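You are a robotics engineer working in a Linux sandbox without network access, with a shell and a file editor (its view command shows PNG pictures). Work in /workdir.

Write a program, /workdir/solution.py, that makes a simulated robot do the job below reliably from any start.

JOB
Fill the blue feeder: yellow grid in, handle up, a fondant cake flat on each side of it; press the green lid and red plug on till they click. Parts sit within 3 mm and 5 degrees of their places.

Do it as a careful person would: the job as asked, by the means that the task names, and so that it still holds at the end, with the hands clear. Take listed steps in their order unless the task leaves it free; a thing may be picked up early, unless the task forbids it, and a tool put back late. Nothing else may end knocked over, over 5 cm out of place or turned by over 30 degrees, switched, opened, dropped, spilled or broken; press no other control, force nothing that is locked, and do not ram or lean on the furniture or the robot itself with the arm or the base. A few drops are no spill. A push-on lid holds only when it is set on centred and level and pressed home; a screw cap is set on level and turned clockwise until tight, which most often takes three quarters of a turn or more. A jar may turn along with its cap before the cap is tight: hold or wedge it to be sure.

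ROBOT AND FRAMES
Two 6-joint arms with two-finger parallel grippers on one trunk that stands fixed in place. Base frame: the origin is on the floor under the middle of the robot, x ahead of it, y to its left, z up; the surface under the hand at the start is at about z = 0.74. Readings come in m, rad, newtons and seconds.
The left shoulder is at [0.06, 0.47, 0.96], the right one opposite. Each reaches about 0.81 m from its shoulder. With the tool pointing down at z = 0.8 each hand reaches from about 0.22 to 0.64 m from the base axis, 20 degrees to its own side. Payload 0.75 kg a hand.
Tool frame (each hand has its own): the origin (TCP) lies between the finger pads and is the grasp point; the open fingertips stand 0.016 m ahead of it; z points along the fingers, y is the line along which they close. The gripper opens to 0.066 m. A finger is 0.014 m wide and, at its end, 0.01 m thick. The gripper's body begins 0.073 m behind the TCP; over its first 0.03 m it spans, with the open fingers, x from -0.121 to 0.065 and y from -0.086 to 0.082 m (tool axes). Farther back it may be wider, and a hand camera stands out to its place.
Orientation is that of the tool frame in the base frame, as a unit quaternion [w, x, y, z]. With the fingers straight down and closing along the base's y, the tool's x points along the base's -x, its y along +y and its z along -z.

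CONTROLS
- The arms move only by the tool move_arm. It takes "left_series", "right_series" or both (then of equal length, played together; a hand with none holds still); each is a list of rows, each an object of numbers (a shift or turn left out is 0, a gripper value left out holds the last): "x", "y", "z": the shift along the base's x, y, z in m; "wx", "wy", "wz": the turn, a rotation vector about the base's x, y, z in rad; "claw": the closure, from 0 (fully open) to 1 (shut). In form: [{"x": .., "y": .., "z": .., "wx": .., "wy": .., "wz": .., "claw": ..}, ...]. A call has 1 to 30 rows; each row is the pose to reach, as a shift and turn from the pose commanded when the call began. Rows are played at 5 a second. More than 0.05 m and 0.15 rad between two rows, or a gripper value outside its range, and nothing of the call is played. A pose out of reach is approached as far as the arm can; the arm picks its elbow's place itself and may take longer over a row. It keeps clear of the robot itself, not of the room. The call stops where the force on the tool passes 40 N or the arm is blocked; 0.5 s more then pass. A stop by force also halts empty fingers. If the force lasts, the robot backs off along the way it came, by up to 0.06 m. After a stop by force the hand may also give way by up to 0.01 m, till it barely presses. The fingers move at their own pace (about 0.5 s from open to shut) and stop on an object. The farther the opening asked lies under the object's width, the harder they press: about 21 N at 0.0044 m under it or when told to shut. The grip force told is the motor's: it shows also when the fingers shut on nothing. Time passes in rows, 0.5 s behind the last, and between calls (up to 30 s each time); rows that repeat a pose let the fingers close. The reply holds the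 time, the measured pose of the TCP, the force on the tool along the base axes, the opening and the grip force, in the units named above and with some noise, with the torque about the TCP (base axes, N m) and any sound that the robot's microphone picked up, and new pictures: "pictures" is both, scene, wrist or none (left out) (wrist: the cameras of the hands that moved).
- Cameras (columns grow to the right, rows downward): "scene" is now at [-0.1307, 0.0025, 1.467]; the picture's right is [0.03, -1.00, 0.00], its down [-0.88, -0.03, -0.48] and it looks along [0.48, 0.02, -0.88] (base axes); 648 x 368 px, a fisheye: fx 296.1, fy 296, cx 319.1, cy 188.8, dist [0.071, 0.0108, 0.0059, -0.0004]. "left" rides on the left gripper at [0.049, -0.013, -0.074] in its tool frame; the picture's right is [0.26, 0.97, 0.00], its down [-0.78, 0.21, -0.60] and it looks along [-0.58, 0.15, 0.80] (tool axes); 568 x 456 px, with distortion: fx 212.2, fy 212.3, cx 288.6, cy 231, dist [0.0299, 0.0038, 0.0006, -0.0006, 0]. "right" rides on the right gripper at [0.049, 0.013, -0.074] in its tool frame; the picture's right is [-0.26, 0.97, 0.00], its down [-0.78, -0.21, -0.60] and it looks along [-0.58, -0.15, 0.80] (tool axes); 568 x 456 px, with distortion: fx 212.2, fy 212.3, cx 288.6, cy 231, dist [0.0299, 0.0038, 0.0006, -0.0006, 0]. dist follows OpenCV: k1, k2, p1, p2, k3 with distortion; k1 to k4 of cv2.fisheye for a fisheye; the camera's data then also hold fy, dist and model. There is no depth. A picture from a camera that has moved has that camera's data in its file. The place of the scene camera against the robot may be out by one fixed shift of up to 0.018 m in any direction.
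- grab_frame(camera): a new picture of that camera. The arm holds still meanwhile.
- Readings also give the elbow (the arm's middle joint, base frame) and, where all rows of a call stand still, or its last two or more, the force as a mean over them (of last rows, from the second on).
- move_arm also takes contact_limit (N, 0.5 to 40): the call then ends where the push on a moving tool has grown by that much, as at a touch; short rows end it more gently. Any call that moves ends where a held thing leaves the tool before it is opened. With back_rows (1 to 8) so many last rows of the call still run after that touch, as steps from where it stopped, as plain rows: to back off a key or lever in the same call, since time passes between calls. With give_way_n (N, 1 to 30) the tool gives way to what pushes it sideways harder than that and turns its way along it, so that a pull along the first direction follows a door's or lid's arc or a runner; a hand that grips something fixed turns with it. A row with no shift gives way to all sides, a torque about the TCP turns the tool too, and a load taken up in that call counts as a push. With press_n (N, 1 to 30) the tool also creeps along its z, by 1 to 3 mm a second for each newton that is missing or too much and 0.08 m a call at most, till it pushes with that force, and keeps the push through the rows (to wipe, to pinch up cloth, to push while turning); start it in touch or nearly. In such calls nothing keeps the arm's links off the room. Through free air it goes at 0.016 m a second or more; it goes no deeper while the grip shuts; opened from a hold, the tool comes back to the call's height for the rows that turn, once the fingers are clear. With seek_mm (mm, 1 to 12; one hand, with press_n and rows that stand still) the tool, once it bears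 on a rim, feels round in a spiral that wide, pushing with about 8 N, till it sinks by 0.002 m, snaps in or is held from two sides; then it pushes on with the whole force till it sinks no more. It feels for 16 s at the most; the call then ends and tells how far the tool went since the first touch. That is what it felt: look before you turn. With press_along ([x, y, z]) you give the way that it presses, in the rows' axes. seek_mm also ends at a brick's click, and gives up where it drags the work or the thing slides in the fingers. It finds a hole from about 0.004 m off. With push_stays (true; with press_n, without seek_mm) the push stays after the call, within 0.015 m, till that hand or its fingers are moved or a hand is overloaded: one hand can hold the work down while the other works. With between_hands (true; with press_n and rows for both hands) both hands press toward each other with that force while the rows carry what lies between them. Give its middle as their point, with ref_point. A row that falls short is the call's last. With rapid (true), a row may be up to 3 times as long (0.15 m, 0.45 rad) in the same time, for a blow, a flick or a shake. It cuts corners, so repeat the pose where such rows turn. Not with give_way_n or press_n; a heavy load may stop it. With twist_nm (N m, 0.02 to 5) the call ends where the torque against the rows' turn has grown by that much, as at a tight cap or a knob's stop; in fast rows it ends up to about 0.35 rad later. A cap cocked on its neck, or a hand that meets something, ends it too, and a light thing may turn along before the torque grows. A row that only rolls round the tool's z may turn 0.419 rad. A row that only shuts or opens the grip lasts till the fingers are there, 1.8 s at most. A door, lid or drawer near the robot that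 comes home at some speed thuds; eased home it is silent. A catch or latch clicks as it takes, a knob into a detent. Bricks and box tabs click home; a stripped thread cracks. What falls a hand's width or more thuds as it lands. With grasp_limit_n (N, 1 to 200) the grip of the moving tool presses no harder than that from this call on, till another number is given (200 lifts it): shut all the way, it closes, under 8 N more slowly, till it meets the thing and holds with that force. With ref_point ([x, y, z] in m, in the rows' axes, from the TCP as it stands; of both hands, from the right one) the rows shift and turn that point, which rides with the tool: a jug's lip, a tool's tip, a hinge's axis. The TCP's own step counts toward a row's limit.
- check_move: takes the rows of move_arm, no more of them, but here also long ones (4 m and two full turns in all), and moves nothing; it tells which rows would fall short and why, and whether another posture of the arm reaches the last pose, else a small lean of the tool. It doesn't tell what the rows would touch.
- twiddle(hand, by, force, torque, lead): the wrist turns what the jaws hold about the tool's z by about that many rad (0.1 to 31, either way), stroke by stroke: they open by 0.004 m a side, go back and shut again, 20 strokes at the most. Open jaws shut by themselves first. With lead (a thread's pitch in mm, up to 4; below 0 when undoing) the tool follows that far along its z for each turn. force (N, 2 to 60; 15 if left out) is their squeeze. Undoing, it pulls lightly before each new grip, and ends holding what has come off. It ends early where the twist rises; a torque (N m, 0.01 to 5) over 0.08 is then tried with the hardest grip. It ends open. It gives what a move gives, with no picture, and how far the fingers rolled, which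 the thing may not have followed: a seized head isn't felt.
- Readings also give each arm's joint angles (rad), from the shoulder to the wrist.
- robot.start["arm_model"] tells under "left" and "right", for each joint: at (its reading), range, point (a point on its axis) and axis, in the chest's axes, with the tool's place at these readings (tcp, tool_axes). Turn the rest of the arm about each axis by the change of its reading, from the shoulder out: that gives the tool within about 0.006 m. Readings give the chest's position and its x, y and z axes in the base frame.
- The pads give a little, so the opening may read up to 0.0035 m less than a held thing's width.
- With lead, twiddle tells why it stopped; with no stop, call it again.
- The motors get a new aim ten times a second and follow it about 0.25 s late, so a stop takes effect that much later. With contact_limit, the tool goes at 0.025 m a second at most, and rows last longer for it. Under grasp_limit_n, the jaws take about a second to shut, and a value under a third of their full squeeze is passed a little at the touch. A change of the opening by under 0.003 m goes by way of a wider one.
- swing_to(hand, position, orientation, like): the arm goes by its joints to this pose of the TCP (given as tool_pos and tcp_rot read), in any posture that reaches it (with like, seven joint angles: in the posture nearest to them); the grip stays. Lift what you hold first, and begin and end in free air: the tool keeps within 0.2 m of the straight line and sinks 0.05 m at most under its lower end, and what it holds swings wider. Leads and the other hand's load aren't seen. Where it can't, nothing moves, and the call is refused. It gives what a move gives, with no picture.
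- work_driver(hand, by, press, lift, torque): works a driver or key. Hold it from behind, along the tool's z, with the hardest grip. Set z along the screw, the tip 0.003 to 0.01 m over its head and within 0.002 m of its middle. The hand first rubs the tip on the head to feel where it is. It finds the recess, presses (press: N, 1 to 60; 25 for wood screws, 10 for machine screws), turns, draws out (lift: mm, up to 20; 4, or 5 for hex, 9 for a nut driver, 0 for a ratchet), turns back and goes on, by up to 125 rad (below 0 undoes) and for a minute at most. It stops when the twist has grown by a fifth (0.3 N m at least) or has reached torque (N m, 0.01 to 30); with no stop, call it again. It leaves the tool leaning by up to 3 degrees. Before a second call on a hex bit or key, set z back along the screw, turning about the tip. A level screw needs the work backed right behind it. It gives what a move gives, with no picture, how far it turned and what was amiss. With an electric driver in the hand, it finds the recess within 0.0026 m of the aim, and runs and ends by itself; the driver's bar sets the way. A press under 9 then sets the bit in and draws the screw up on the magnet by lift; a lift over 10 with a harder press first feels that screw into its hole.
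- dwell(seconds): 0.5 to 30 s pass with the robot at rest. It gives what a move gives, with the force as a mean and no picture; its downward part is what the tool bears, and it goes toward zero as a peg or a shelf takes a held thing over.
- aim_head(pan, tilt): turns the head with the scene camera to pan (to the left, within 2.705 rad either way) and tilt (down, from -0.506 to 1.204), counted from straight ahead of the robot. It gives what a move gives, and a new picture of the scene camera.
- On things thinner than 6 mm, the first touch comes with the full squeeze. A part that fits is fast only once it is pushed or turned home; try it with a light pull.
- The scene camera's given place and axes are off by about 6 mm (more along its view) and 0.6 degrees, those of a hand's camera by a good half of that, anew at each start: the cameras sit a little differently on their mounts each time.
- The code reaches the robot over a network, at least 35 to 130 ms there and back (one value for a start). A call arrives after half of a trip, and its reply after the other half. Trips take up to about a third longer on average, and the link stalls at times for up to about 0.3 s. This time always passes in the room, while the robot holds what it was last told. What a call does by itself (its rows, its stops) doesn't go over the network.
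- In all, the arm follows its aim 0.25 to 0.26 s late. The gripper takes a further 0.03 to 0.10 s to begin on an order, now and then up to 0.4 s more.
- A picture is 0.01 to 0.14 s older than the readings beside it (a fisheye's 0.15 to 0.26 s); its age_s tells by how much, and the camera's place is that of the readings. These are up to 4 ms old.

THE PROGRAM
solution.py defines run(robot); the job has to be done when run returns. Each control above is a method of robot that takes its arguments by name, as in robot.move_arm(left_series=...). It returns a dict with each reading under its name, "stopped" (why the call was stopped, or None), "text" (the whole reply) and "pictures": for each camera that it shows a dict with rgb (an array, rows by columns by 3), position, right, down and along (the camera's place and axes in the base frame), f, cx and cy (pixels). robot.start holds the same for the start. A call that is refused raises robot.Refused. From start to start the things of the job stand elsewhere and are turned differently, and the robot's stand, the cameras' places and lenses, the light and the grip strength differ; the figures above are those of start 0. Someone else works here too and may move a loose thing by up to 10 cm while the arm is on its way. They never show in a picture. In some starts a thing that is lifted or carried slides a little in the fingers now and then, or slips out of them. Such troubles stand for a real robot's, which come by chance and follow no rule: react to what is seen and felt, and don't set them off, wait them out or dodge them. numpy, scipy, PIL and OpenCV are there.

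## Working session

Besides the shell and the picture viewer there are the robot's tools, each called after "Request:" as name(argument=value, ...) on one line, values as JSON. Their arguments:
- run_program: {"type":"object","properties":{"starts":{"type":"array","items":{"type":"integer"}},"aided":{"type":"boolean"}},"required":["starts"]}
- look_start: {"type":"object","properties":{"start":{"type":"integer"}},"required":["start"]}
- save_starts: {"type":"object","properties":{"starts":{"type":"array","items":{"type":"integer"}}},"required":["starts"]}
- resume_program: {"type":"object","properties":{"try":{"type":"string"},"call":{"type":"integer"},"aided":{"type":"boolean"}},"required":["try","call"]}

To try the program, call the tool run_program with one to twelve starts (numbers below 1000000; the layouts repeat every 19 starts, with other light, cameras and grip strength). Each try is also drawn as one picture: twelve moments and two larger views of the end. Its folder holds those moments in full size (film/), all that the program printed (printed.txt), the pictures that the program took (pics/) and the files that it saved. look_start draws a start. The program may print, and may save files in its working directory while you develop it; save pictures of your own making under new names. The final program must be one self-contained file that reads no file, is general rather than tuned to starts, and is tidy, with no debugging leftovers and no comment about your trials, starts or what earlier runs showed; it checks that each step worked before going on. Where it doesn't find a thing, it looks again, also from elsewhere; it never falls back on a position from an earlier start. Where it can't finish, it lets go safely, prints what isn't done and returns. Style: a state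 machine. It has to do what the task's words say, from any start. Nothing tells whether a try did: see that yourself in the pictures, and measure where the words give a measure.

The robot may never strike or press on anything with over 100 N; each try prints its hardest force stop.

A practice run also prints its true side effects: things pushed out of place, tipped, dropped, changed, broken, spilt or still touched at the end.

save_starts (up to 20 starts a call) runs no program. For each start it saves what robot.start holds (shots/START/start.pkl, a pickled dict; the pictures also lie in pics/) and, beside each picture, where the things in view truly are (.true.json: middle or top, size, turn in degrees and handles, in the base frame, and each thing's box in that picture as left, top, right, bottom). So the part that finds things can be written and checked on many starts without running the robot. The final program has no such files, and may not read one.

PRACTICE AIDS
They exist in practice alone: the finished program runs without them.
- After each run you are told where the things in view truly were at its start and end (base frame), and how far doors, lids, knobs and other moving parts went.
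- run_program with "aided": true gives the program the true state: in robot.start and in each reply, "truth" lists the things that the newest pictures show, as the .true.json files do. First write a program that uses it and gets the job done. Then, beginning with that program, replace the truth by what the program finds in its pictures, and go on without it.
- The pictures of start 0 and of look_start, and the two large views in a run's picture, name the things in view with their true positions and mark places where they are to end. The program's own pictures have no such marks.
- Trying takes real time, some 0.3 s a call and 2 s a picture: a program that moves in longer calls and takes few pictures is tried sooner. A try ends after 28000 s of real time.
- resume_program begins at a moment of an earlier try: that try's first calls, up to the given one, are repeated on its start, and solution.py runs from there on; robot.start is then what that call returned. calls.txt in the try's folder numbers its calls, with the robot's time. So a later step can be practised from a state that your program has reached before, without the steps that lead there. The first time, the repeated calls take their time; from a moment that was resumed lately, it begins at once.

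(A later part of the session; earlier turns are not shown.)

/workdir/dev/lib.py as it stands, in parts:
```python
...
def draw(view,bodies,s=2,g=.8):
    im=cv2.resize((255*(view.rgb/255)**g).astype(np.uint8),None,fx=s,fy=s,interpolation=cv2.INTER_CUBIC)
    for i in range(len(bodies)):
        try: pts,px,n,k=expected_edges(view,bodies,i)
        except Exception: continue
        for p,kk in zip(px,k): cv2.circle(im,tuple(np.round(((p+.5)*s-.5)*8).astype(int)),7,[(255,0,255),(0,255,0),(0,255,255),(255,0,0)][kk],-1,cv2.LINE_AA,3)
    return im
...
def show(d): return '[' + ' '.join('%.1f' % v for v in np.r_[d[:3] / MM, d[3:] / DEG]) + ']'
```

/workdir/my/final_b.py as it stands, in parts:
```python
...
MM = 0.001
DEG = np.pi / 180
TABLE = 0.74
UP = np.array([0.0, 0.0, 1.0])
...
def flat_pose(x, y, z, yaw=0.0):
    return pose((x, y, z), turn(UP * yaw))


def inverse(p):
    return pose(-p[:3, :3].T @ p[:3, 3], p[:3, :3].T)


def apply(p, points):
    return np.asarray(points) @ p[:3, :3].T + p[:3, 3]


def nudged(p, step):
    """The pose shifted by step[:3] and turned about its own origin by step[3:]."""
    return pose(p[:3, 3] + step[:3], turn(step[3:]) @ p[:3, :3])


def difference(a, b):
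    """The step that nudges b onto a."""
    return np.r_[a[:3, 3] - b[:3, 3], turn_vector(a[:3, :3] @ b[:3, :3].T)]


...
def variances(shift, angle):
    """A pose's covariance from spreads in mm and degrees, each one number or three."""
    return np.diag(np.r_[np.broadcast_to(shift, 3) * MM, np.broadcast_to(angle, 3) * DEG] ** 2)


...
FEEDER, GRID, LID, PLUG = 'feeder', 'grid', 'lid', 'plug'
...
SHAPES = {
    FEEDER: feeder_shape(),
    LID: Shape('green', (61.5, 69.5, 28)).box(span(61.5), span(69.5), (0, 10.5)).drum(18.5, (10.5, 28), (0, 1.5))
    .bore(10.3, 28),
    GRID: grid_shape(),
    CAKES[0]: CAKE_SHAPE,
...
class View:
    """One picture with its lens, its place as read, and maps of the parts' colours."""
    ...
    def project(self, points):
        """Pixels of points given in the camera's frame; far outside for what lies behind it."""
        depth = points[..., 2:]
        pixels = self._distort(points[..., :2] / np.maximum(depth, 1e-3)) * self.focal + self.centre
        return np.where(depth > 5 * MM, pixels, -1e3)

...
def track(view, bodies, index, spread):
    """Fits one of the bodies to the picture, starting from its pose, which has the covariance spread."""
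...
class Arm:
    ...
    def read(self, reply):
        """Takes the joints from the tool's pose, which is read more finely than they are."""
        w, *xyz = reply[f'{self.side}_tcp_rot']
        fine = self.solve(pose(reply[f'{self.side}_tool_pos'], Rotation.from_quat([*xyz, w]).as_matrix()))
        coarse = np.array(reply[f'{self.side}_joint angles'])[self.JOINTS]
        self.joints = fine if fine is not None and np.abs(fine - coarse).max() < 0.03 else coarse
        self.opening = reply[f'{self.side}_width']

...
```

```bash
cd /workdir; cat > dev/t40.py <<'E'
exec(open('/workdir/dev/lib.py').read())
from PIL import Image
run='065_start1029'
def load(n,c,white=None):
    d=json.load(open(f'runs/{run}/pics/{n:03d}_{c}.json')); d['rgb']=np.array(Image.open(f'runs/{run}/pics/{n:03d}_{c}.png').convert('RGB'))
    return View(d,white)
W={c:load(0,c).white for c in ('left','right','scene')}
rows=[]
for n,F in ((57,(0.383,-0.11,-90)),(60,(0.383,-0.11,-90)),(92,(0.38,-0.107,-90)),(123,(0.378,-0.105,-90))):
    F=flat_pose(F[0],F[1],TABLE,F[2]*DEG); row=[]
    for c in ('left','scene','right'):
        v=load(n,c,W[c]); cam=inverse(v.read_pose); G=flat_pose(0,0,61*MM); best=None
        for k in range(14):
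            f=nudged(cam@F,np.r_[np.random.default_rng(k).normal(size=3)*0.007*(k>0),0,0,0]); g=f@G
            for sp in ((10,3),(3,1.5),(1.5,1)):
                sg=track(v,[(SHAPES[FEEDER],f),(SHAPES[GRID],g)],1,variances(*sp))
                if sg: g=sg.place
                sf=track(v,[(SHAPES[FEEDER],f),(SHAPES[GRID],g)],0,variances(*sp))
                if sf: f=sf.place
            if sf and sg and (not best or sf.support+sg.support>best[0]): best=(sf.support+sg.support,sf,sg)
        _,sf,sg=best; rel=inverse(sf.place)@sg.place
        print(n,c,'feeder %.2f/%d grid %.2f/%d'%(sf.support,sf.edges,sg.support,sg.edges),show(difference(rel,flat_pose(0,0,4*MM))),'feeder in base',show(difference(v.read_pose@sf.place,F)))
        im=draw(v,[(SHAPES[FEEDER],sf.place),(SHAPES[GRID],sg.place)],4); p=(v.project(apply(sf.place,UP*0.05))*4).astype(int); h={'scene':150,'left':330,'right':800}[c]
        row.append(cv2.resize(cv2.getRectSubPix(im,(2*h,2*h),tuple(map(float,p))),(560,560),interpolation=cv2.INTER_AREA))
    rows.append(np.hstack(row))
cv2.imwrite('my/a.png',np.vstack(rows[1:3])[...,::-1])
E
export OMP_NUM_THREADS=1 OPENBLAS_NUM_THREADS=1; python3 dev/t40.py; python3 - <<'E'
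import json
for n in (57,60,77,87,92,106,123,129):
    d=json.load(open(f'/workdir/runs/065_start1029/pics/{n:03d}_right.json')); print(n,{k:d[k] for k in d if k in('position','along','t','call')})
E
```

```text
57 left feeder 0.89/226 grid 0.75/105 [1.5 3.8 56.8 0.3 0.6 -1.2] feeder in base [-0.9 0.6 -10.8 -1.3 2.2 2.6]
57 scene feeder 0.89/74 grid 0.88/124 [0.3 -0.5 58.2 -3.3 1.2 -0.1] feeder in base [-6.8 7.5 -5.6 -1.1 -0.4 -0.4]
57 right feeder 0.06/17 grid 0.95/285 [-3.3 6.1 59.6 1.5 -2.1 0.7] feeder in base [3.4 -8.6 -0.9 -0.1 -0.1 -0.3]
60 left feeder 0.85/232 grid 0.75/109 [1.8 1.5 55.8 -2.1 0.2 -1.4] feeder in base [-1.1 0.4 -10.5 -1.3 2.4 2.6]
60 scene feeder 0.91/73 grid 0.79/111 [0.6 0.2 59.4 -0.3 0.8 0.5] feeder in base [-8.2 8.0 -3.1 -1.2 -0.6 -0.5]
60 right feeder 0.44/13 grid 0.96/279 [-1.3 -1.2 54.1 1.3 -2.0 0.2] feeder in base [8.4 -6.8 5.3 -0.3 0.2 0.5]
92 left feeder 0.88/234 grid 0.61/86 [0.6 2.4 56.2 1.1 -0.1 0.0] feeder in base [-1.8 5.9 -9.3 -1.6 1.8 2.9]
92 scene feeder 0.92/68 grid 0.85/128 [-1.6 -0.9 58.0 -3.9 -0.5 0.6] feeder in base [-4.9 13.0 -9.5 -0.6 -0.6 0.1]
92 right feeder 0.50/6 grid 0.96/255 [-5.3 -2.2 64.0 0.6 -0.5 2.0] feeder in base [-2.7 5.4 -13.6 -0.8 0.5 1.2]
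123 left feeder 0.91/244 grid 0.96/153 [0.6 0.9 56.6 -0.3 0.4 0.5] feeder in base [-0.4 -0.6 -4.2 -1.6 1.3 3.3]
123 scene feeder 0.91/76 grid 0.92/134 [-2.9 2.5 51.4 -3.3 0.9 0.3] feeder in base [-2.9 9.9 -14.7 -0.4 -0.3 -0.6]
123 right feeder 0.00/0 grid 0.90/223 [-1.1 -3.9 47.4 -0.7 -2.0 3.1] feeder in base [2.3 4.0 1.6 0.0 -0.0 0.0]
57 {'position': [0.3761, -0.1232, 0.9295], 'along': [0.1822, 0.2428, -0.9528]}
60 {'position': [0.3754, -0.123, 0.9303], 'along': [0.1722, 0.2419, -0.9549]}
77 {'position': [0.3765, -0.1241, 0.9073], 'along': [0.1674, 0.2507, -0.9534]}
87 {'position': [0.3919, -0.0988, 0.9469], 'along': [-0.1886, -0.1178, -0.975]}
92 {'position': [0.3881, -0.1014, 0.9279], 'along': [-0.1499, -0.0709, -0.9861]}
106 {'position': [0.3882, -0.1024, 0.9101], 'along': [-0.1567, -0.0674, -0.9853]}
123 {'position': [0.3891, -0.0874, 0.9248], 'along': [-0.1494, -0.2533, -0.9558]}
129 {'position': [0.3884, -0.0871, 0.9069], 'along': [-0.1525, -0.2527, -0.9554]}
```

View /workdir/my/a.png

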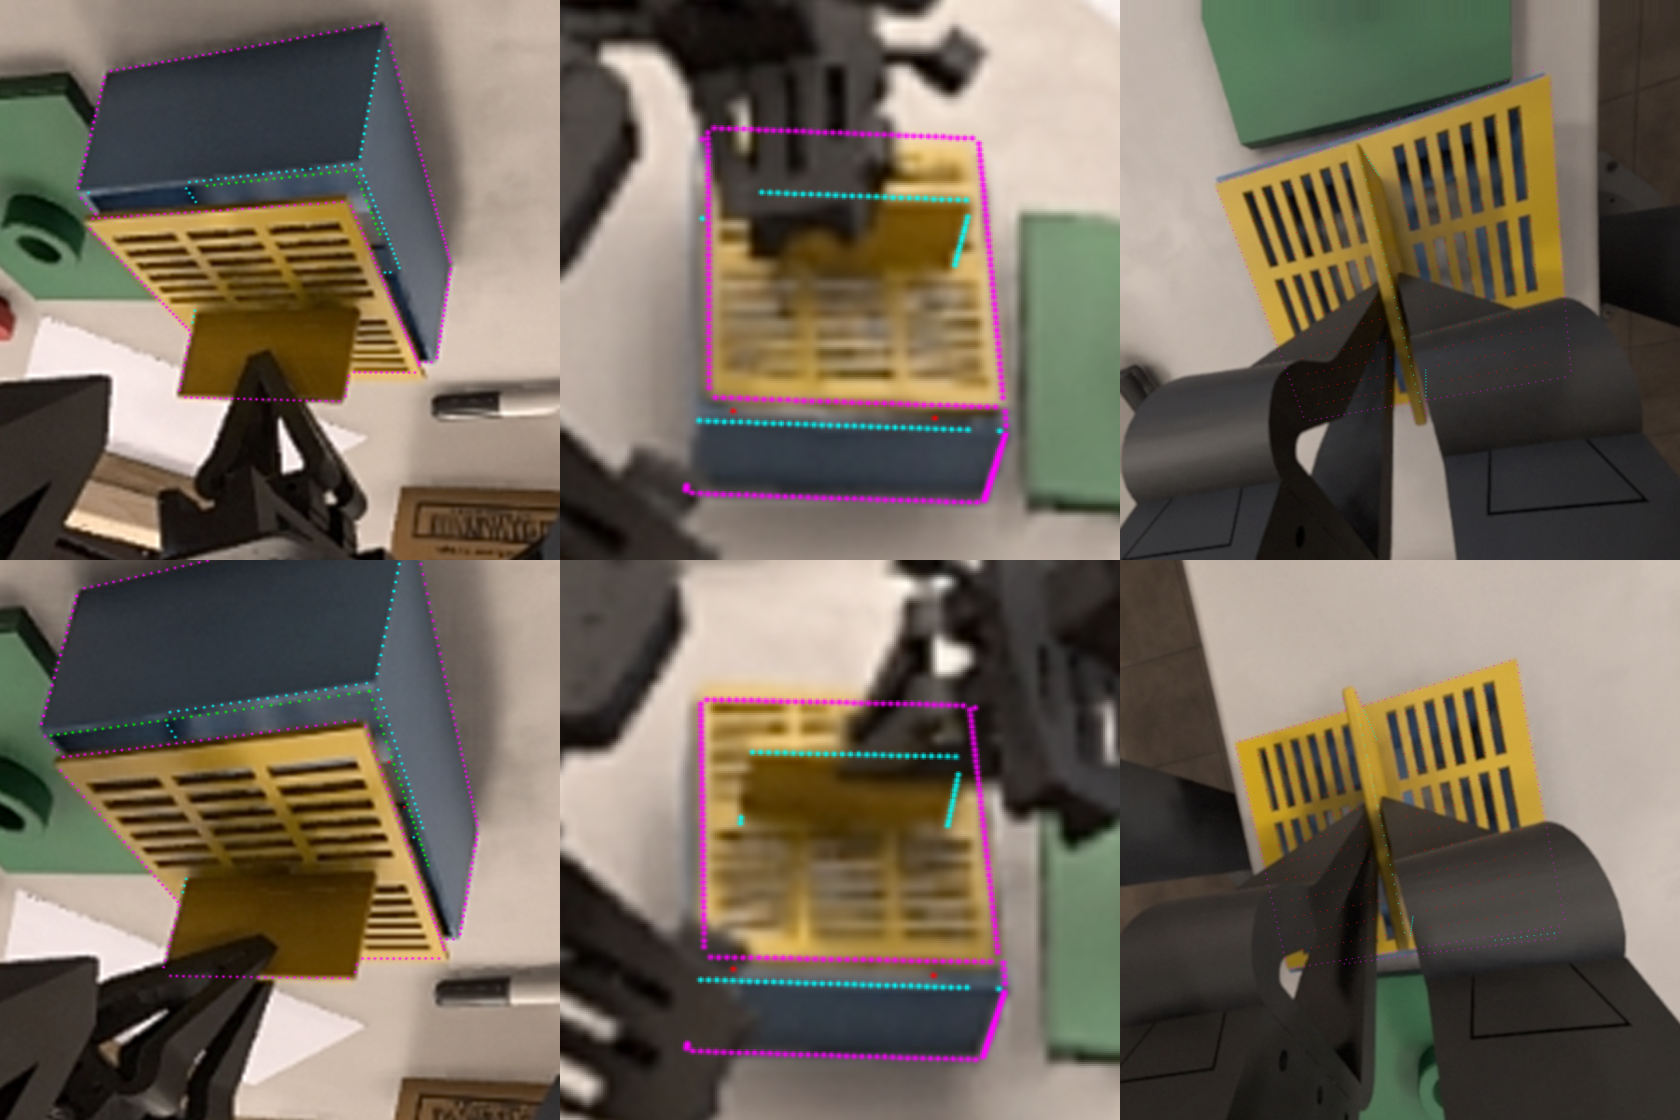

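```bash
cd /workdir; grep -l "Planner" dev/t*.py; for f in $(grep -l "Planner" dev/t*.py | tail -3); do echo "== $f"; head -c 1500 $f; done; ls shots | head -3; ls shots/300 shots/300/pics; python3 -c "
import json;print(json.load(open('shots/300/pics/000_scene.true.json')))" | cut -c1-700
```

```text
dev/t15.py
dev/t18.py
dev/t29.py
dev/t7.py
== dev/t18.py
exec(open('/workdir/dev/lib.py').read())
# replays searches for a fallen part: RUN part call...
NOTES=[]
def note(camera,name,s,surprise): NOTES.append(name if camera=='?' else '')
log=pickle.load(open(f'runs/{sys.argv[1]}/log.pkl','rb')); part=sys.argv[2]
whites={c:View(p).white for c,p in log[0][2]['pictures'].items()}
for i in map(int,sys.argv[3:]):
    j=max(k for k in range(i) if 'belief' in log[k][3])
    B=restore(log,j,i); B.lost=set(log[j][3]['lost'])|{part}
    if log[i][0]=='aim_head': B.set_scene_camera(View(log[i][2]['pictures']['scene']).read_pose)
    views={c:View(p,whites[c]) for c,p in log[i][2]['pictures'].items()}
    t=time.time(); ok=B.search_fallen(views,part,[B.place(part)]); p=B.place(part)
    print(i,ok,'%.0fs'%(time.time()-t),apply(p,UP*SHAPES[part].height/2)*1e3,'lean',round(lean_of(p)/DEG),'yaw',round(yaw_of(p)/DEG),[(t['centre'],t.get('tilt'),t['yaw']) for t in log[i][2]['truth'] if TN.get(t['name'],'-') in part])
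    print('    ',*NOTES); NOTES.clear()
    if ok and part in CAKES and abs(p[2,1])>.73:
        t=time.time(); pl=Planner(B).rolling([s for s in STEPS if s.part==part][0]); print('   roll',pl.cost,pl.side,(p@pl.pick)[:3,3],(p@pl.grip)[:3,3],(p@pl.pick)[:3,2],'%.1fs'%(time.time()-t))
== dev/t29.py
exec(open('/workdir/dev/lib.py').read())
# balls drawn over the scene picture; gaps along calls
log=pickle.load(open(f'runs/{sys.argv[1]}/log.pkl','rb')); i=int(sys.argv[2])
B=restore(log,i); B.lost=log[i][3]['lost']; P=Planner(B)
ims=[]
for c,p in log[i][2]['pictures'].items():
    v=View(p); s=3 if c=='scene' else 1.5; im=draw(v,[],s,.55)
    for h,col in (('left',(255,0,0)),('right',(0,255,0))):
        if h==c: continue
        b=P.balls(h,B.arms[h].joints,B.arms[h].opening); q=apply(inverse(B.camera(c)),b[:,:3])
        for u,r,z in zip(v.project(q),b[:,3],np.linalg.norm(q,axis=1)): cv2.circle(im,tuple((u*s).astype(int)),int(r/z*v.focal[0]*s)+1,col,1)
    if c=='scene': im=im[150:834,550:1402]
    ims.append(lab(im,c))
montage(ims,'my/a.png',2)
for j in range(i,int(sys.argv[3])+1):
    for a in B.arms.values(): a.read(log[j][2])
    L,R=(P.balls(h,B.arms[h].joints) for h in SIDES)
    D=np.linalg.norm(L[:,None,:3]-R[:,:3],axis=2)-L[:,3:]-R[:,3]; k=np.unravel_index(D.argmin(),D.shape); print(j,round(D.min()*1e3),k,L[k[0]]*1e3,R[k[1]]*1e3)
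== dev/t7.py
exec(open('/workdir/dev/lib.py').read())
def setup(i):
    s=pickle.load(open(f'shots/{i}/start.pkl','rb'))
    arms={h:Arm(h,s) for h in SIDES}; B=Belief(arms)
    T={(t['name'],tuple(t['centre'])):t for c in('scene','left','right') for t in json.load(open(f'shots/{i}/pics/000_{c}.true.json'))['things'] if t['name'] in TN}
    cakes=list(CAKES)
    for t in T.values():
        n=TN[t['name']]; n=cakes.pop(0) if n=='cake' else n
        B.put(n,flat_pose(*t['centre'][:2],TABLE,t['yaw']*DEG),None,variances(1,1))
    return B,Planner(B)
if __name__=='__main__':
  for i in map(int,sys.argv[1:]):
    B,P=setup(i); out=f'{i}: '; t0=time.time(); taken=[]
    for st in STEPS:
        seats=[s for s in st.seats if not any(np.allclose(s[:3,3],t) for t in taken)]
        p=min((P.plan(st,s) for s in seats),key=lambda p:p.cost)
        if p.side is None: out+=f'| {st.part[:4]} NONE '; B.put(st.part,B.place(st.host)@seats[0],st.host,variances(1,1)); taken.append(seats[0][:3,3]); continue
        taken.append(p.seat[:3,3])
        hand=B.place(st.host)@p.seat@p.grip
        others=np.vstack([P.balls(p.side,B.joints_for(p.side,raised(hand,u))) for u in (st.drop,st.entry+.03)])
        o=SIDES[p.side=='left']; tg=raised(B.place(st.host)@p.seat,st.entry)
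        q=P.viewpoint(o,tg,others)
        if q is None: v='NOVIEW'
        else:
            d=(B.hand_at(o,q)@B.mounts[o])[:3,3]-tg[:3,3]; v=f'v{np.linalg.norm(d):.2f}/{np.arcsin(unit(d)[2])/DEG:.0f}/{np.arctan2(d[1],d[0])/DEG:.0f}'
      0
1
10
shots/300:
pics
start.pkl

shots/300/pics:
000_left.json
000_left.png
000_left.true.json
000_right.json
000_right.png
000_right.true.json
000_scene.json
000_scene.png
000_scene.true.json
{'time_s': 0.0, 'things': [{'name': 'fondant feeder', 'centre': [0.377, -0.095, 0.767], 'size': [0.116, 0.132, 0.054], 'yaw': -101.0, 'tilt': 0, 'foot_top_z': [0.74, 0.794], 'box': [310, 273, 355, 324]}, {'name': 'bee grid', 'centre': [0.439, 0.058, 0.762], 'size': [0.108, 0.124, 0.045], 'yaw': -99.0, 'tilt': 0, 'foot_top_z': [0.74, 0.785], 'box': [260, 270, 303, 307]}, {'name': 'fondant cake', 'centre': [0.309, 0.18, 0.759], 'size': [0.1, 0.042, 0.038], 'yaw': -70.0, 'tilt': 0, 'foot_top_z': [0.74, 0.778], 'box': [217, 307, 258, 339]}, {'name': 'fondant cake', 'centre': [0.486, 0.186, 0.759], 'size': [0.1, 0.042, 0.038], 'yaw': -43.0, 'tilt': 0, 'foot_top_z': [0.74, 0.778], 'box': [225, 257
```

```bash
cd /workdir && cmp solution.py my/final_b.py && echo same && wc -l solution.py && python3 -m py_compile solution.py && echo compiles && grep -nE "open\(|pickle|truth|imwrite|\.save\(|np\.load|TODO|debug" solution.py; sed -n 1,60p solution.py
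```

```text
same
2056 solution.py
compiles
"""Fills the fondant feeder: the grid, a cake on each side of its handle, the lid and the plug.

The parts are found by colour and measured by fitting their edges to the pictures. One estimate joins these
sightings and so also makes up for the errors of the arms' readings. One hand works while the other looks on.
The class Job, at the end, is the state machine.
"""
import collections
import itertools
import re

import cv2
import numpy as np
from scipy.spatial.transform import Rotation

MM = 0.001
DEG = np.pi / 180
TABLE = 0.74
UP = np.array([0.0, 0.0, 1.0])


# ------------------------------------------------------------------ poses

def turn(vector):
    return cv2.Rodrigues(np.asarray(vector, float))[0]


def turn_vector(matrix):
    return Rotation.from_matrix(matrix).as_rotvec()


def pose(position=(0, 0, 0), rotation=np.eye(3)):
    result = np.eye(4)
    result[:3, :3], result[:3, 3] = rotation, position
    return result


def flat_pose(x, y, z, yaw=0.0):
    return pose((x, y, z), turn(UP * yaw))


def inverse(p):
    return pose(-p[:3, :3].T @ p[:3, 3], p[:3, :3].T)


def apply(p, points):
    return np.asarray(points) @ p[:3, :3].T + p[:3, 3]


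def nudged(p, step):
    """The pose shifted by step[:3] and turned about its own origin by step[3:]."""
    return pose(p[:3, 3] + step[:3], turn(step[3:]) @ p[:3, :3])


def difference(a, b):
    """The step that nudges b onto a."""
    return np.r_[a[:3, 3] - b[:3, 3], turn_vector(a[:3, :3] @ b[:3, :3].T)]


def yaw_of(p):
    return np.arctan2(p[1, 0], p[0, 0])
```

```bash
cd /workdir && ls && grep -n "#" solution.py | head -120
```

```text
__pycache__
dev
dev_bak1
dev_bak10
dev_bak11
dev_bak12
dev_bak13
dev_bak2
dev_bak3
dev_bak4
dev_bak5
dev_bak6
dev_bak7
dev_bak8
dev_bak9
my
pics
runs
shots
solution.py
start0
21:# ------------------------------------------------------------------ poses
110:# ------------------------------------------------------------------ shapes
234:PLATFORM_EDGE, PLATFORM_TOP = 0.185, 0.835  # the robot's own platform, in front of which the table begins
239:CAKE_IN_SHADE = Shape('pale', (50, 21, 38)).box(span(48.8), span(20.35), (0, 38.2))  # as it shows inside the feeder
251:# ------------------------------------------------------------------ pictures
287:        if self.fisheye:  # from afar, the grid's bars blend with the table between them
497:# ------------------------------------------------------------------ searching the table
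548:# ------------------------------------------------------------------ arms
551:PAD = pose((3.6 * MM, 0, 9.5 * MM))  # the hand's frame, between the pads 6 mm behind the fingertips, in the tool's
552:FINGERTIPS = np.array([(-7, 0, 6), (7, 0, 6)]) * MM  # the corners of a fingertip, in the hand's frame
553:PLAY = np.array([3.0, 16.0, 9.0, 4.0, 6.0, 4.0]) * 1e-3  # how far friction lets each joint trail its command
554:STIFFNESS = np.array([225.0, 165.0, 285.0, 60.0, 150.0, 15.0])  # N m a rad
555:BACKLASH = np.array([1.0, 1.5, 2.0, 4.0, 5.0, 4.0]) * 1e-3  # how far each joint may be from its reading after a move
556:DRIFT = np.array([1.5, 2.5, 3.0, 4.0, 4.0, 4.0]) * 1e-3  # how far that may change over a rad of travel
558:STRAIGHT = 0.2  # the reading of a straight elbow
612:        self.play = np.zeros(6)  # how far the command is ahead of the readings
613:        self.ways = np.zeros(6)  # which way each joint was last driven
665:# ------------------------------------------------------------------ belief
671:FAINT, FAIR, CLEAR = 0.35, 0.5, 0.72  # how much of a part's outline a picture bears out
672:SURPRISING = 30  # the squared distance of a sighting from what is believed, in spreads
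677:    'cream': [np.zeros(3), *leans((14, 28), 4), *leans((45,), 2)],  # only a grip tells a cake's side from its top
1008:# ------------------------------------------------------------------ planning
1018:SEATING, RIGHTING, ROLLING = 'seating', 'righting', 'rolling'  # the last two are for parts that have fallen over
1019:# Pick and grip are the hand's poses in the part's frame, before and after the pads have squared the part up.
1025:FOLDED = np.array([-0.2, 1.8])  # the shoulder and the elbow of an arm that is drawn in
1026:TILTS = (0, 10, -10, *range(15, 70, 5), *range(-20, -70, -10))  # of a hand against the part that it grips
1027:SKEWS = (0, 6, -6, 12, -12)  # the same, sideways, for a part at the edge of the arm's reach
1296:# ------------------------------------------------------------------ moving and looking
1305:    ROW = np.array([0.025, 0.09])  # the longest shift and turn of a row
1306:    STRETCH = 0.589  # how far the wrist should be from the shoulder at most
1314:        self.clicks = 0  # how many parts were heard to click home and not to pop loose again
1345:    # -- moving
1479:    # -- looking
1499:# ------------------------------------------------------------------ the job
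1502:TOUR = ((0.48, 0.15), (0.3, 0.15), (0.3, 0.4), (0.5, 0.4))  # for the left hand, and mirrored for the right
1506:CAKE_TOLERANCE, CAKE_LIMIT = (1.6, 1.1, 3.0), (2.8, 2.0, 5.0)  # what is aimed for, and what still counts as in place
1544:    # -- where things are and should be
1583:    # -- looking
1665:    # -- moving the held part
1727:    # -- states
```

```bash
cd /workdir && sed -n 1499,2056p solution.py
```

```text
# ------------------------------------------------------------------ the job

HEAD_AIMS = ((0.05, 0.95), (0.5, 0.85), (-0.4, 0.85))
TOUR = ((0.48, 0.15), (0.3, 0.15), (0.3, 0.4), (0.5, 0.4))  # for the left hand, and mirrored for the right
RIM = 54 * MM
PRESSES = {LID: (16, 24, 32), PLUG: (10, 16, 24)}
LOOSE_TOLERANCE = (1.5, 1.5, 2.0)
CAKE_TOLERANCE, CAKE_LIMIT = (1.6, 1.1, 3.0), (2.8, 2.0, 5.0)  # what is aimed for, and what still counts as in place
TRIES_PER_STEP, TRIES_PER_GRIP, MOST_MENDS, MOST_STATES = 10, 4, 4, 400


def seems_seated(part, place, seat):
    """Whether a part lies about in a seat. The plug's lean shows poorly from afar, so it doesn't count."""
    shift = apply(place, UP * SHAPES[part].height / 2) - apply(seat, UP * SHAPES[part].height / 2)
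    lean, height, distance = {PLUG: (181, 11, 8), LID: (3, 4, 3)}.get(part, (8, 8, 20))
    return lean_of(place) < lean * DEG and abs(shift[2]) < height * MM and np.hypot(*shift[:2]) < distance * MM


class Job:
    """The state machine. Each state is a method that returns the next state, or None at the end."""

    def __init__(self, robot):
        self.rig, self.refusal = Rig(robot), robot.Refused
        self.belief, self.planner = self.rig.belief, self.rig.planner
        self.todo, self.seats, self.flaws, self.fallen = list(STEPS), {}, [], set()
        self.step = self.plan = self.origin = None
        self.holding = self.released = self.inspected = self.reviewed = False
        self.eyes, self.vacated = [], []
        self.setbacks = self.setbacks_in_grip = self.clicks_before = self.mends = 0

    def run(self):
        state = self.survey
        for count in itertools.count():
            try:
                state = self.give_up() if count == MOST_STATES else state()
            except (Trouble, self.refusal) as trouble:
                print(f'{state.__name__}: {trouble}')
                self.setbacks += 1
                self.setbacks_in_grip += 1
                state = self.recover if self.setbacks < TRIES_PER_STEP else self.give_up
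            if state is None:
                break
        undone = self.flaws + [f'the {step.part} is not in its place' for step in self.todo]
        print('Not done: ' + '; '.join(undone) if undone else 'The feeder is filled and shut.')

    # -- where things are and should be

    @property
    def side(self):
        return self.plan.side

    @property
    def clicked(self):
        return self.step.part in PRESSES and self.rig.clicks > self.clicks_before

    def free_seats(self, step):
        return [seat for seat in step.seats
                if not any(np.allclose(seat[:3, 3], taken[:3, 3]) for taken in self.seats.values())]

    def grip_pose(self, height=0.0):
        return raised(self.belief.place(self.step.part) @ self.plan.pick, height)

    def seat_pose(self, height=0.0):
        return raised(self.belief.place(self.step.host) @ self.plan.seat, height)

    def hand_for(self, place):
        """The pose of the hand at which the held part has that pose."""
        return place @ inverse(self.belief.values[self.step.part])

    def offset(self, height=0.0):
        """The shift and turn of the part from that far above its seat, in its host's axes."""
        in_host = inverse(self.belief.place(self.step.host)) @ self.belief.place(self.step.part)
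        offset = difference(in_host, raised(self.plan.seat, height))
        offset[5] *= not self.step.round
        return offset

    def fingertips_over_rim(self):
        hand = inverse(self.belief.place(FEEDER)) @ self.belief.place(self.side)
        return apply(hand, FINGERTIPS)[:, 2].min() - RIM

    def grip_holds(self):
        opening, width = self.rig.arms[self.side].opening, self.step.grip_width
        return max(1.0 * MM, width - 5.5 * MM) < opening < width + 2 * MM

    # -- looking

    def watch(self, cameras, *names):
        """Looks at parts that have to be in sight for the step to go on."""
        if self.holding and not self.grip_holds():
            raise Trouble(f'the {self.step.part} has left the fingers')
        unseen = self.rig.look(cameras, *names)
        for name in unseen:
            if self.belief.parents[name] not in SIDES:
                self.belief.rule_out(name)
        if unseen:
            raise Trouble(f'the {unseen[0]} isn\'t where it was')

    def watch_seat(self):
        self.watch(self.eyes, self.step.part, self.step.host)

    def tour(self, side):
        """Takes an empty hand from spot to spot over the table, and yields its views."""
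        rig, sign = self.rig, 1 if side == 'left' else -1
        for x, y in TOUR:
            heading = np.arctan2(y * sign - rig.arms[side].shoulder[1], x)
            rig.travel(side, rig.joints_for(side, pose((x, y * sign, 0.9), hand_rotation(heading, 0))))
            yield rig.snap([side])

    def lookouts(self):
        """Takes pictures from ever more places, and yields the views."""
        rig = self.rig
        yield rig.snap([*SIDES, 'scene'])
        free = [side for side in SIDES if not self.belief.held_by(side)]
        for side in sorted(SIDES, key=free.__contains__, reverse=True):
            rig.park(side)
        for aim in (*HEAD_AIMS, HEAD_AIMS[0]):
            yield rig.aim_head(*aim)
        for side in free:
            yield from self.tour(side)
            rig.park(side)

    def search(self, views, name):
        if name in self.fallen:
            seat = [self.seat_pose()] if self.step.host in self.belief.known() else []
            return self.belief.search_fallen(views, name, [self.belief.place(name), *seat])
        return any(self.belief.search(camera, view, name) for camera, view in views.items())

    def find(self, *names):
        """Searches for those of the parts whose places aren't known."""
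        missing, lookouts = [name for name in names if name not in self.belief.known()], self.lookouts()
        while missing:
            views = next(lookouts, None)
            if views is None:
                self.setbacks += TRIES_PER_STEP // 2
                raise Trouble(f'the {missing[0]} is nowhere to be seen')
            missing = [name for name in missing if not self.search(views, name)]

    def post(self, side, target, keep_clear):
        """Sets an empty hand where its camera sees the target. Returns whether there is such a place."""
        viewpoint = self.planner.viewpoint(side, target, keep_clear)
        path = None if viewpoint is None else self.planner.route(side, viewpoint)
        if path is None:
            self.rig.park(side)
            return False
        self.rig.set_opening(side, OPEN)
        if np.abs(viewpoint - self.rig.arms[side].joints).max() > 0.03:
            self.rig.follow(side, path)
        return True

    def go_near(self, name):
        """Has the nearer hand look at a part. Returns the cameras that should see it."""
        place = self.belief.place(name)
        side = SIDES[int(place[1, 3] < 0)]
        self.rig.park(other(side))
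        posted = self.post(side, place, self.planner.balls(other(side), self.rig.arms[other(side)].joints))
        return [side] * posted + ['scene']

    def post_observer(self):
        """Has the free hand look on while the part goes into its seat."""
        rig, side, step = self.rig, self.side, self.step
        postures = [rig.joints_for(side, self.hand_for(self.seat_pose(up))) for up in (step.drop, step.entry + 0.03)]
        holder = np.vstack([self.planner.balls(side, joints - SHOULDER * lift)
                            for joints in (*postures, rig.arms[side].joints) for lift in (0, 0.09)])
        posted = self.post(other(side), self.seat_pose(step.entry), holder)
        self.eyes = [other(side), 'scene', side] if posted else ['scene', side]

    # -- moving the held part

    def over_seat(self, height):
        """The pose to steer the held part to, that far above its seat. A round part keeps its turn."""
        goal = self.seat_pose(height)
        spin = difference(self.belief.place(self.step.part), goal)[5] * self.step.round
        return goal @ flat_pose(0, 0, 0, spin)

    def bring_over_seat(self, height, tolerance):
        """Steers the held part that far above its seat, and looks. Returns how far off it is, in tolerances."""
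        self.rig.bring(self.side, self.step.part, self.over_seat(height), tolerance)
        self.watch_seat()
        return misfit(self.belief.place(self.step.part), self.over_seat(height), tolerance)

    def press_home(self):
        """Presses ever harder till the part clicks."""
        for force in PRESSES[self.step.part]:
            if not self.clicked:
                self.rig.bear_down(self.side, force)
                self.rig.ease_off(self.side)
                self.touched()

    def set_fingertips_on_part(self):
        """Brings the empty, half shut fingers down on top of a part that lies in its seat."""
        rig, side, part = self.rig, self.side, self.step.part
        self.released, touch = True, self.planner.touch(part, side, self.plan.grip)
        rig.set_opening(side, self.step.grip_width - 25 * MM)
        above = raised(self.belief.place(part) @ touch, 0.025)
        if sideways(difference(self.belief.place(side), above)) > 0.03:
            rig.travel(side, rig.joints_for(side, raised(above, 0.03)))
        rig.glide(side, above)
        self.watch(self.eyes, self.step.host)
        rig.bring(side, side, raised(self.belief.place(part) @ touch, 2 * MM), LOOSE_TOLERANCE)

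    def leave_in_seat(self, offset):
        """Takes the part to lie flat in its seat, shifted and turned about that far."""
        step, rest = self.step, nudged(self.plan.seat, offset * [1, 1, 0, 0, 0, 1])
        spread = variances((2.5, 2.5, 0.3), (0.3, 0.3, 2)) if step.part in CAKES else variances(1.5, (1, 1, 2))
        self.belief.put(step.part, self.belief.place(step.host) @ rest, step.host, spread)
        self.belief.loosen(self.belief.root(step.host), variances((3, 3, 0), (0, 0, 2)))
        self.released = True

    def adopt_seat(self, seat):
        """Goes on as if the working hand had just set the part into that seat, where it lies."""
        step = self.step
        place = inverse(self.belief.place(step.host)) @ self.belief.place(step.part)
        seat = self.planner.best_turn(step, self.side, self.plan.grip, seat, self.planner.obstacles())[1]
        self.plan = self.plan._replace(seat=seat)
        spin = wrapped(yaw_of(place) - yaw_of(seat), np.pi)
        self.leave_in_seat(np.r_[difference(place, seat)[:5], spin] * (step.part not in PRESSES))

    def mark_fallen(self):
        part = self.step.part
        self.belief.put(part, self.belief.place(part), None, variances(20, 20))
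        self.belief.lose(part)
        self.fallen.add(part)

    def touched(self):
        """Allows for the part and its host having shifted each other."""
        self.belief.loosen(self.belief.root(self.step.host), variances((1.5, 1.5, 0), (0, 0, 1)))
        self.belief.loosen(self.step.part, variances(0.5, 1))

    # -- states

    def survey(self):
        """Takes the hands out of the head camera's sight and finds the parts."""
        for side in SIDES:
            self.rig.park(side)
        for side in [side for side in SIDES if side not in self.rig.calibrated]:
            for _ in self.tour(side):
                if self.rig.calibrate(side):
                    break
            self.rig.park(side)
        views = self.rig.aim_head(*HEAD_AIMS[0])
        for name in SHAPES:
            self.search(views, name)
        return self.choose

    def choose(self):
        """Picks the next step, and the hand, grip and seat for it. The cakes go in either order."""
        if not self.todo:
            return self.finish
        steps = [step for step in self.todo if step.seats is self.todo[0].seats]
        self.find(steps[0].host, *(step.part for step in steps))
        ways = [[(self.planner.plan(step, seat), step) for step, seat in zip(steps, seats)]
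                for seats in itertools.permutations(self.free_seats(steps[0]))]
        way = min(ways, key=lambda way: sum(min(plan.cost, 1e3) for plan, _ in way))
        plan, self.step = min(way, key=lambda entry: (entry[1].part not in self.fallen, entry[0].cost))
        place = self.belief.place(self.step.part)
        if self.step.part in CAKES and abs(place[2, 1]) > np.sin(47 * DEG):
            plan = self.planner.rolling(self.step)
        if self.step.part == PLUG and lean_of(place) > 35 * DEG:
            plan = min(plan, self.planner.righting(self.step, self.vacated), key=lambda plan: plan.cost)
        if plan.side is None:
            print(f'choose: no hand can take the {self.step.part} to its place')
            return self.give_up if self.inspected else self.inspect
        self.setbacks += plan.purpose != SEATING
        if self.setbacks > TRIES_PER_STEP:
            return self.give_up
        self.plan = plan
        return self.approach

    def inspect(self):
        """Looks from nearby at a part that seems out of reach, and at its host."""
        self.inspected = True
        for name in (self.step.part, self.step.host):
            self.watch(self.go_near(name), name)
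        return self.choose

    def approach(self):
        """Goes above the part, and makes sure that it is still there and that the plan still holds."""
        rig, side, planned = self.rig, self.side, self.grip_pose()
        rig.set_opening(side, self.step.grip_width + 0.02)
        rig.travel(side, rig.joints_for(side, self.grip_pose(0.06)))
        self.watch([side], self.step.part)
        moved = sideways(difference(self.grip_pose(), planned)) > 0.03
        if self.plan.purpose == ROLLING:
            return self.choose if moved else self.roll
        return self.choose if moved or self.planner.cost(self.step, self.plan) > self.plan.cost + 5 else self.reach

    def reach(self):
        """Brings the open fingers down on either side of the part."""
        rig, side, part = self.rig, self.side, self.step.part
        hover = self.belief.top(part) - self.grip_pose()[2, 3] + 16 * MM
        for _ in range(4):
            rig.glide(side, self.grip_pose(hover))
            self.watch([side], part)
            if sideways(difference(self.belief.place(side), self.grip_pose())) < 6 * MM:
                rig.bring(side, side, self.grip_pose(), LOOSE_TOLERANCE)
                self.watch([side], part)
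                miss = difference(self.belief.place(side), self.grip_pose())
                if sideways(miss) < 3 * MM and (-2.5 if self.step.round else -3.5) * MM < miss[2] < 2.5 * MM:
                    return self.grasp
                if miss[2] > 8 * MM:
                    self.belief.lose(part)
                    raise Trouble(f'the fingers have landed on something beside the {part}')
                rig.rise(side, hover)
        raise Trouble(f'the fingers won\'t come to the {part}')

    def roll(self):
        """Presses on a cake that lies on its side, near an edge, and draws that edge along till the cake falls flat."""
        rig, side, part = self.rig, self.side, self.step.part
        rig.set_opening(side, OPEN)
        rig.glide(side, self.grip_pose(0.025))
        self.watch([side], part)
        rig.bring(side, side, self.grip_pose(2 * MM), LOOSE_TOLERANCE)
        start, bend = self.grip_pose(), rig.bend(side, 8)
        way = difference(self.belief.place(part) @ self.plan.grip, start)
        self.mark_fallen()
        rig.follow(side, [rig.joints_for(side, nudged(start, way * [share, share, share ** 2, 0, 0, 0])) + bend
                          for share in np.linspace(0, 1, 9)], 0.3)
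        rig.rise(side, 0.08)
        return self.locate

    def grasp(self):
        """Shuts the fingers, which centre the part between them, and lifts it."""
        rig, side, part = self.rig, self.side, self.step.part
        self.origin, planned = self.belief.place(part), inverse(self.plan.grip)
        rig.set_opening(side, 0)
        if not self.grip_holds():
            rig.set_opening(side, self.step.grip_width + 0.016)
            self.mark_fallen()
            raise Trouble(f'the fingers missed the {part}')
        if part in CAKES and rig.arms[side].opening < self.step.grip_width - 2.7 * MM:
            rig.set_opening(side, OPEN)
            self.belief.put(part, self.belief.resting(part, self.origin, [90 * DEG, 0, 0]), None, variances(3, 2))
            raise Trouble(f'the {part} lies on its side')
        shift = difference(inverse(self.belief.place(side)) @ self.origin, planned) * [1, 0, 1, 0, 1, 0]
        spread = variances((1.5, 0.5, 1.5), (1, 2, 2.5 if part == LID else 0.7))
        self.belief.put(part, self.belief.place(side) @ nudged(planned, shift), side, spread)
        self.holding, self.setbacks_in_grip, self.mends = True, 0, 0
        self.vacated += [self.origin] * (part not in self.fallen)
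        rig.rise(side, 0.03)
        self.watch([side], part)
        return self.carry

    def carry(self):
        """Takes the part above its seat, with the other hand looking on."""
        rig, side, step = self.rig, self.side, self.step
        if self.plan.purpose == RIGHTING:
            self.origin = self.seat_pose()
            return self.set_down
        self.find(step.host)
        grip = inverse(self.belief.values[step.part])
        cost, seat = self.planner.best_turn(step, side, grip, self.plan.seat, self.planner.obstacles())
        if np.isfinite(cost):
            self.plan = self.plan._replace(seat=seat)
        elif self.setbacks_in_grip:
            return self.set_down
        self.post_observer()
        self.watch(self.eyes, step.host)
        rig.travel(side, rig.joints_for(side, self.hand_for(self.seat_pose(step.entry + 0.03))))
        self.post_observer()
        self.belief.loosen(step.part, variances(0.3, (0.3, 1.5, 0.3)))
        self.watch_seat()
        if sideways(self.offset()) > 0.025:
            raise Trouble(f'the {step.part} hasn\'t come above its place')
        return self.align

    def align(self):
        """Brings the part right above the rim that it has to pass."""
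        step, cake = self.step, self.step.part in CAKES
        for attempt in range(6):
            off = self.bring_over_seat(step.entry + 7 * MM, LOOSE_TOLERANCE if cake else step.tolerance)
            if off < 1.4 + 0.2 * attempt and leaning(self.offset()) < (2 + 0.25 * attempt) * DEG:
                return self.lower_cake if cake else self.lower
        raise Trouble(f'the {step.part} won\'t line up with its place')

    def lower(self):
        """Lowers the part past the rim and, unless it has caught there, all the way."""
        rig, step = self.rig, self.step
        rig.steer(self.side, step.part, self.over_seat(max(step.entry - 10 * MM, 1.5 * MM)), step.tolerance)
        self.make_sure_below(step.entry - 2.5 * MM)
        if step.part in PRESSES:
            return self.press
        for height in (15 * MM, 5 * MM):
            if self.offset()[2] > 3 * MM:
                rig.glide(self.side, self.hand_for(self.seat_pose(-3 * MM)))
                self.make_sure_below(height)
        return self.release

    def make_sure_below(self, height):
        self.touched()
        self.watch_seat()
        offset = self.offset()
        if offset[2] > height or sideways(offset) > 3 * MM or leaning(offset) > 3.5 * DEG:
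            raise Trouble(f'the {self.step.part} has caught on the {self.step.host}')

    def lower_cake(self):
        """The fingers don't fit in beside a cake, so it is lowered till their tips are just above the rim."""
        for attempt in range(8):
            off = self.bring_over_seat(self.offset()[2] - self.fingertips_over_rim() + 4 * MM, self.step.tolerance)
            if off < 1.15 + 0.1 * attempt and 1.3 * MM < self.fingertips_over_rim() < 7 * MM:
                return self.release
        raise Trouble(f'the {self.step.part} won\'t come down on its place')

    def press(self):
        """Presses the lid or the plug home while it is still held."""
        self.press_home()
        return self.release

    def release(self):
        """Opens the fingers and takes the hand up."""
        self.holding = False
        self.leave_in_seat(self.offset() * (self.step.part in CAKES))
        self.rig.set_opening(self.side, self.step.grip_width + 0.016)
        self.rig.rise(self.side, 0.07 - self.step.drop)
        return self.check

    def check(self):
        """Measures how the part has come to rest."""
        rig, step = self.rig, self.step
        unseen = step.part in rig.look(self.eyes, step.host, step.part)
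        if unseen:
            rig.park(self.side)
            unseen = step.part in rig.look([other(self.side), 'scene'], step.host, step.part)
        offset = self.offset()
        self.released = False
        if not self.clicked:
            proud = 3.5 * MM if step.part in PRESSES else 2.5 * MM
            if unseen or abs(offset[2]) > proud or leaning(offset) > 4 * DEG:
                self.mends += 2
                self.mark_fallen()
                raise Trouble(f'the {step.part} doesn\'t lie flat in its place')
            if step.part in PRESSES and self.mends < MOST_MENDS:
                return self.tamp
            if step.part in PRESSES:
                self.mark_fallen()
                raise Trouble(f'the {step.part} won\'t click')
        if step.part in CAKES:
            place, seat = self.belief.place(step.part), self.seat_pose()
            if misfit(place, seat, CAKE_TOLERANCE) > 1 + 0.15 * self.mends and self.mends < MOST_MENDS:
                return self.mend
            if misfit(place, seat, CAKE_LIMIT) > 1:
                self.flaws.append(f'the {step.part} lies off its place')
        self.seats[step.part] = self.plan.seat
        self.todo.remove(step)
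        self.setbacks, self.mends, self.inspected, self.clicks_before = 0, 0, False, rig.clicks
        return self.review if set(CAKES) <= set(self.seats) and not self.reviewed else self.choose

    def review(self):
        """Makes sure that the earlier cake has stayed in its place while the later one went in."""
        self.reviewed = True
        earlier = next(step for step in STEPS if step.part in CAKES and step is not self.step)
        self.belief.loosen(earlier.part, variances((2, 2, 0), (0, 0, 2)))
        unseen = self.rig.look(self.eyes, earlier.part)
        seat = self.belief.place(FEEDER) @ self.seats[earlier.part]
        if unseen or misfit(self.belief.place(earlier.part), seat, CAKE_TOLERANCE) < 1.9:
            return self.choose
        self.step, self.todo = earlier, [earlier, *self.todo]
        self.adopt_seat(self.seats.pop(earlier.part))
        return self.check

    def mend(self):
        """Slides a cake to its place with the fingertips, which hold its top better than the grid its underside.

        The touch is light and the steps are few, since more would only wind up the soft arm.
        """
        rig, side, part = self.rig, self.side, self.step.part
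        self.mends += 1
        self.set_fingertips_on_part()
        rig.bear_down(side, 6)
        in_hand = inverse(self.belief.place(side)) @ self.belief.place(part)
        rig.steer(side, side, raised(self.seat_pose() @ inverse(in_hand), 0.01), (0.6, 0.5, 1.5), 12)
        rig.ease_off(side, 0.06)
        self.leave_in_seat(np.zeros(6))
        rig.rise(side, 0.03)
        return self.check

    def tamp(self):
        """Presses on top of a part that hasn't clicked home in the grip, or has popped loose again."""
        self.mends += 2
        self.set_fingertips_on_part()
        self.press_home()
        self.rig.rise(self.side, 0.03)
        return self.check

    def recover(self):
        """Gets the hand clear after a setback, and goes on from whatever it still holds."""
        if self.plan is None or self.step.part in self.seats:
            return self.choose
        rig, side, part = self.rig, self.side, self.step.part
        if self.holding and self.clicked:
            return self.release
        if self.holding and not self.grip_holds():
            self.holding = False
            self.mark_fallen()
        if self.released:
            rig.ease_off(side)
        if not self.holding and self.grip_holds() and part not in self.fallen:
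            rig.set_opening(side, self.step.grip_width + 0.012)
        underside = self.belief.place(part if self.holding else side)[2, 3]
        if underside < TABLE + 0.11:
            rig.rise(side, TABLE + 0.12 - underside)
        if not self.holding:
            return self.check if self.released else self.locate if part in self.fallen else self.choose
        self.belief.cov += self.belief.leeway(part)
        self.watch([side], part)
        return self.carry if self.setbacks_in_grip < TRIES_PER_GRIP else self.set_down

    def locate(self):
        """Finds a part that has fallen. If it has dropped into its place, it stays there."""
        step = self.step
        self.rig.set_opening(self.side, OPEN)
        if step.host in self.belief.known():
            self.rig.look(self.eyes, step.host)
        self.find(step.host, step.part)
        place = inverse(self.belief.place(step.host)) @ self.belief.place(step.part)
        for seat in self.free_seats(step) if self.plan.purpose == SEATING and self.mends < MOST_MENDS else []:
            if self.clicked or seems_seated(step.part, place, seat):
                self.adopt_seat(seat)
                return self.check
        if step.part == PLUG:
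            views = self.rig.snap(self.go_near(PLUG))
            self.belief.observe(views, [LID])
            self.belief.lose(PLUG)
            self.search(views, PLUG)
        return self.choose

    def set_down(self):
        """Puts the held part back on the table."""
        rig, side, part = self.rig, self.side, self.step.part
        rig.travel(side, rig.joints_for(side, self.hand_for(raised(self.origin, 0.04))))
        rig.bring(side, part, self.origin, LOOSE_TOLERANCE)
        rig.ease_off(side)
        rig.set_opening(side, self.step.grip_width + 0.02)
        self.holding = False
        self.belief.put(part, self.origin, None, variances((4, 4, 0.1), (0.1, 0.1, 4)))
        rig.rise(side, 0.06)
        if part not in self.fallen:
            return self.choose
        self.mark_fallen()
        return self.locate

    def give_up(self):
        """Lets go safely."""
        try:
            if self.holding and self.clicked:
                self.release()
            elif self.holding and self.grip_holds():
                self.set_down()
            self.finish()
        except (Trouble, self.refusal) as trouble:
            print(f'give_up: {trouble}')

    def finish(self):
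        for side in sorted(SIDES, key=lambda side: self.plan is not None and side != self.side):
            self.rig.park(side)


def run(robot):
    Job(robot).run()
```

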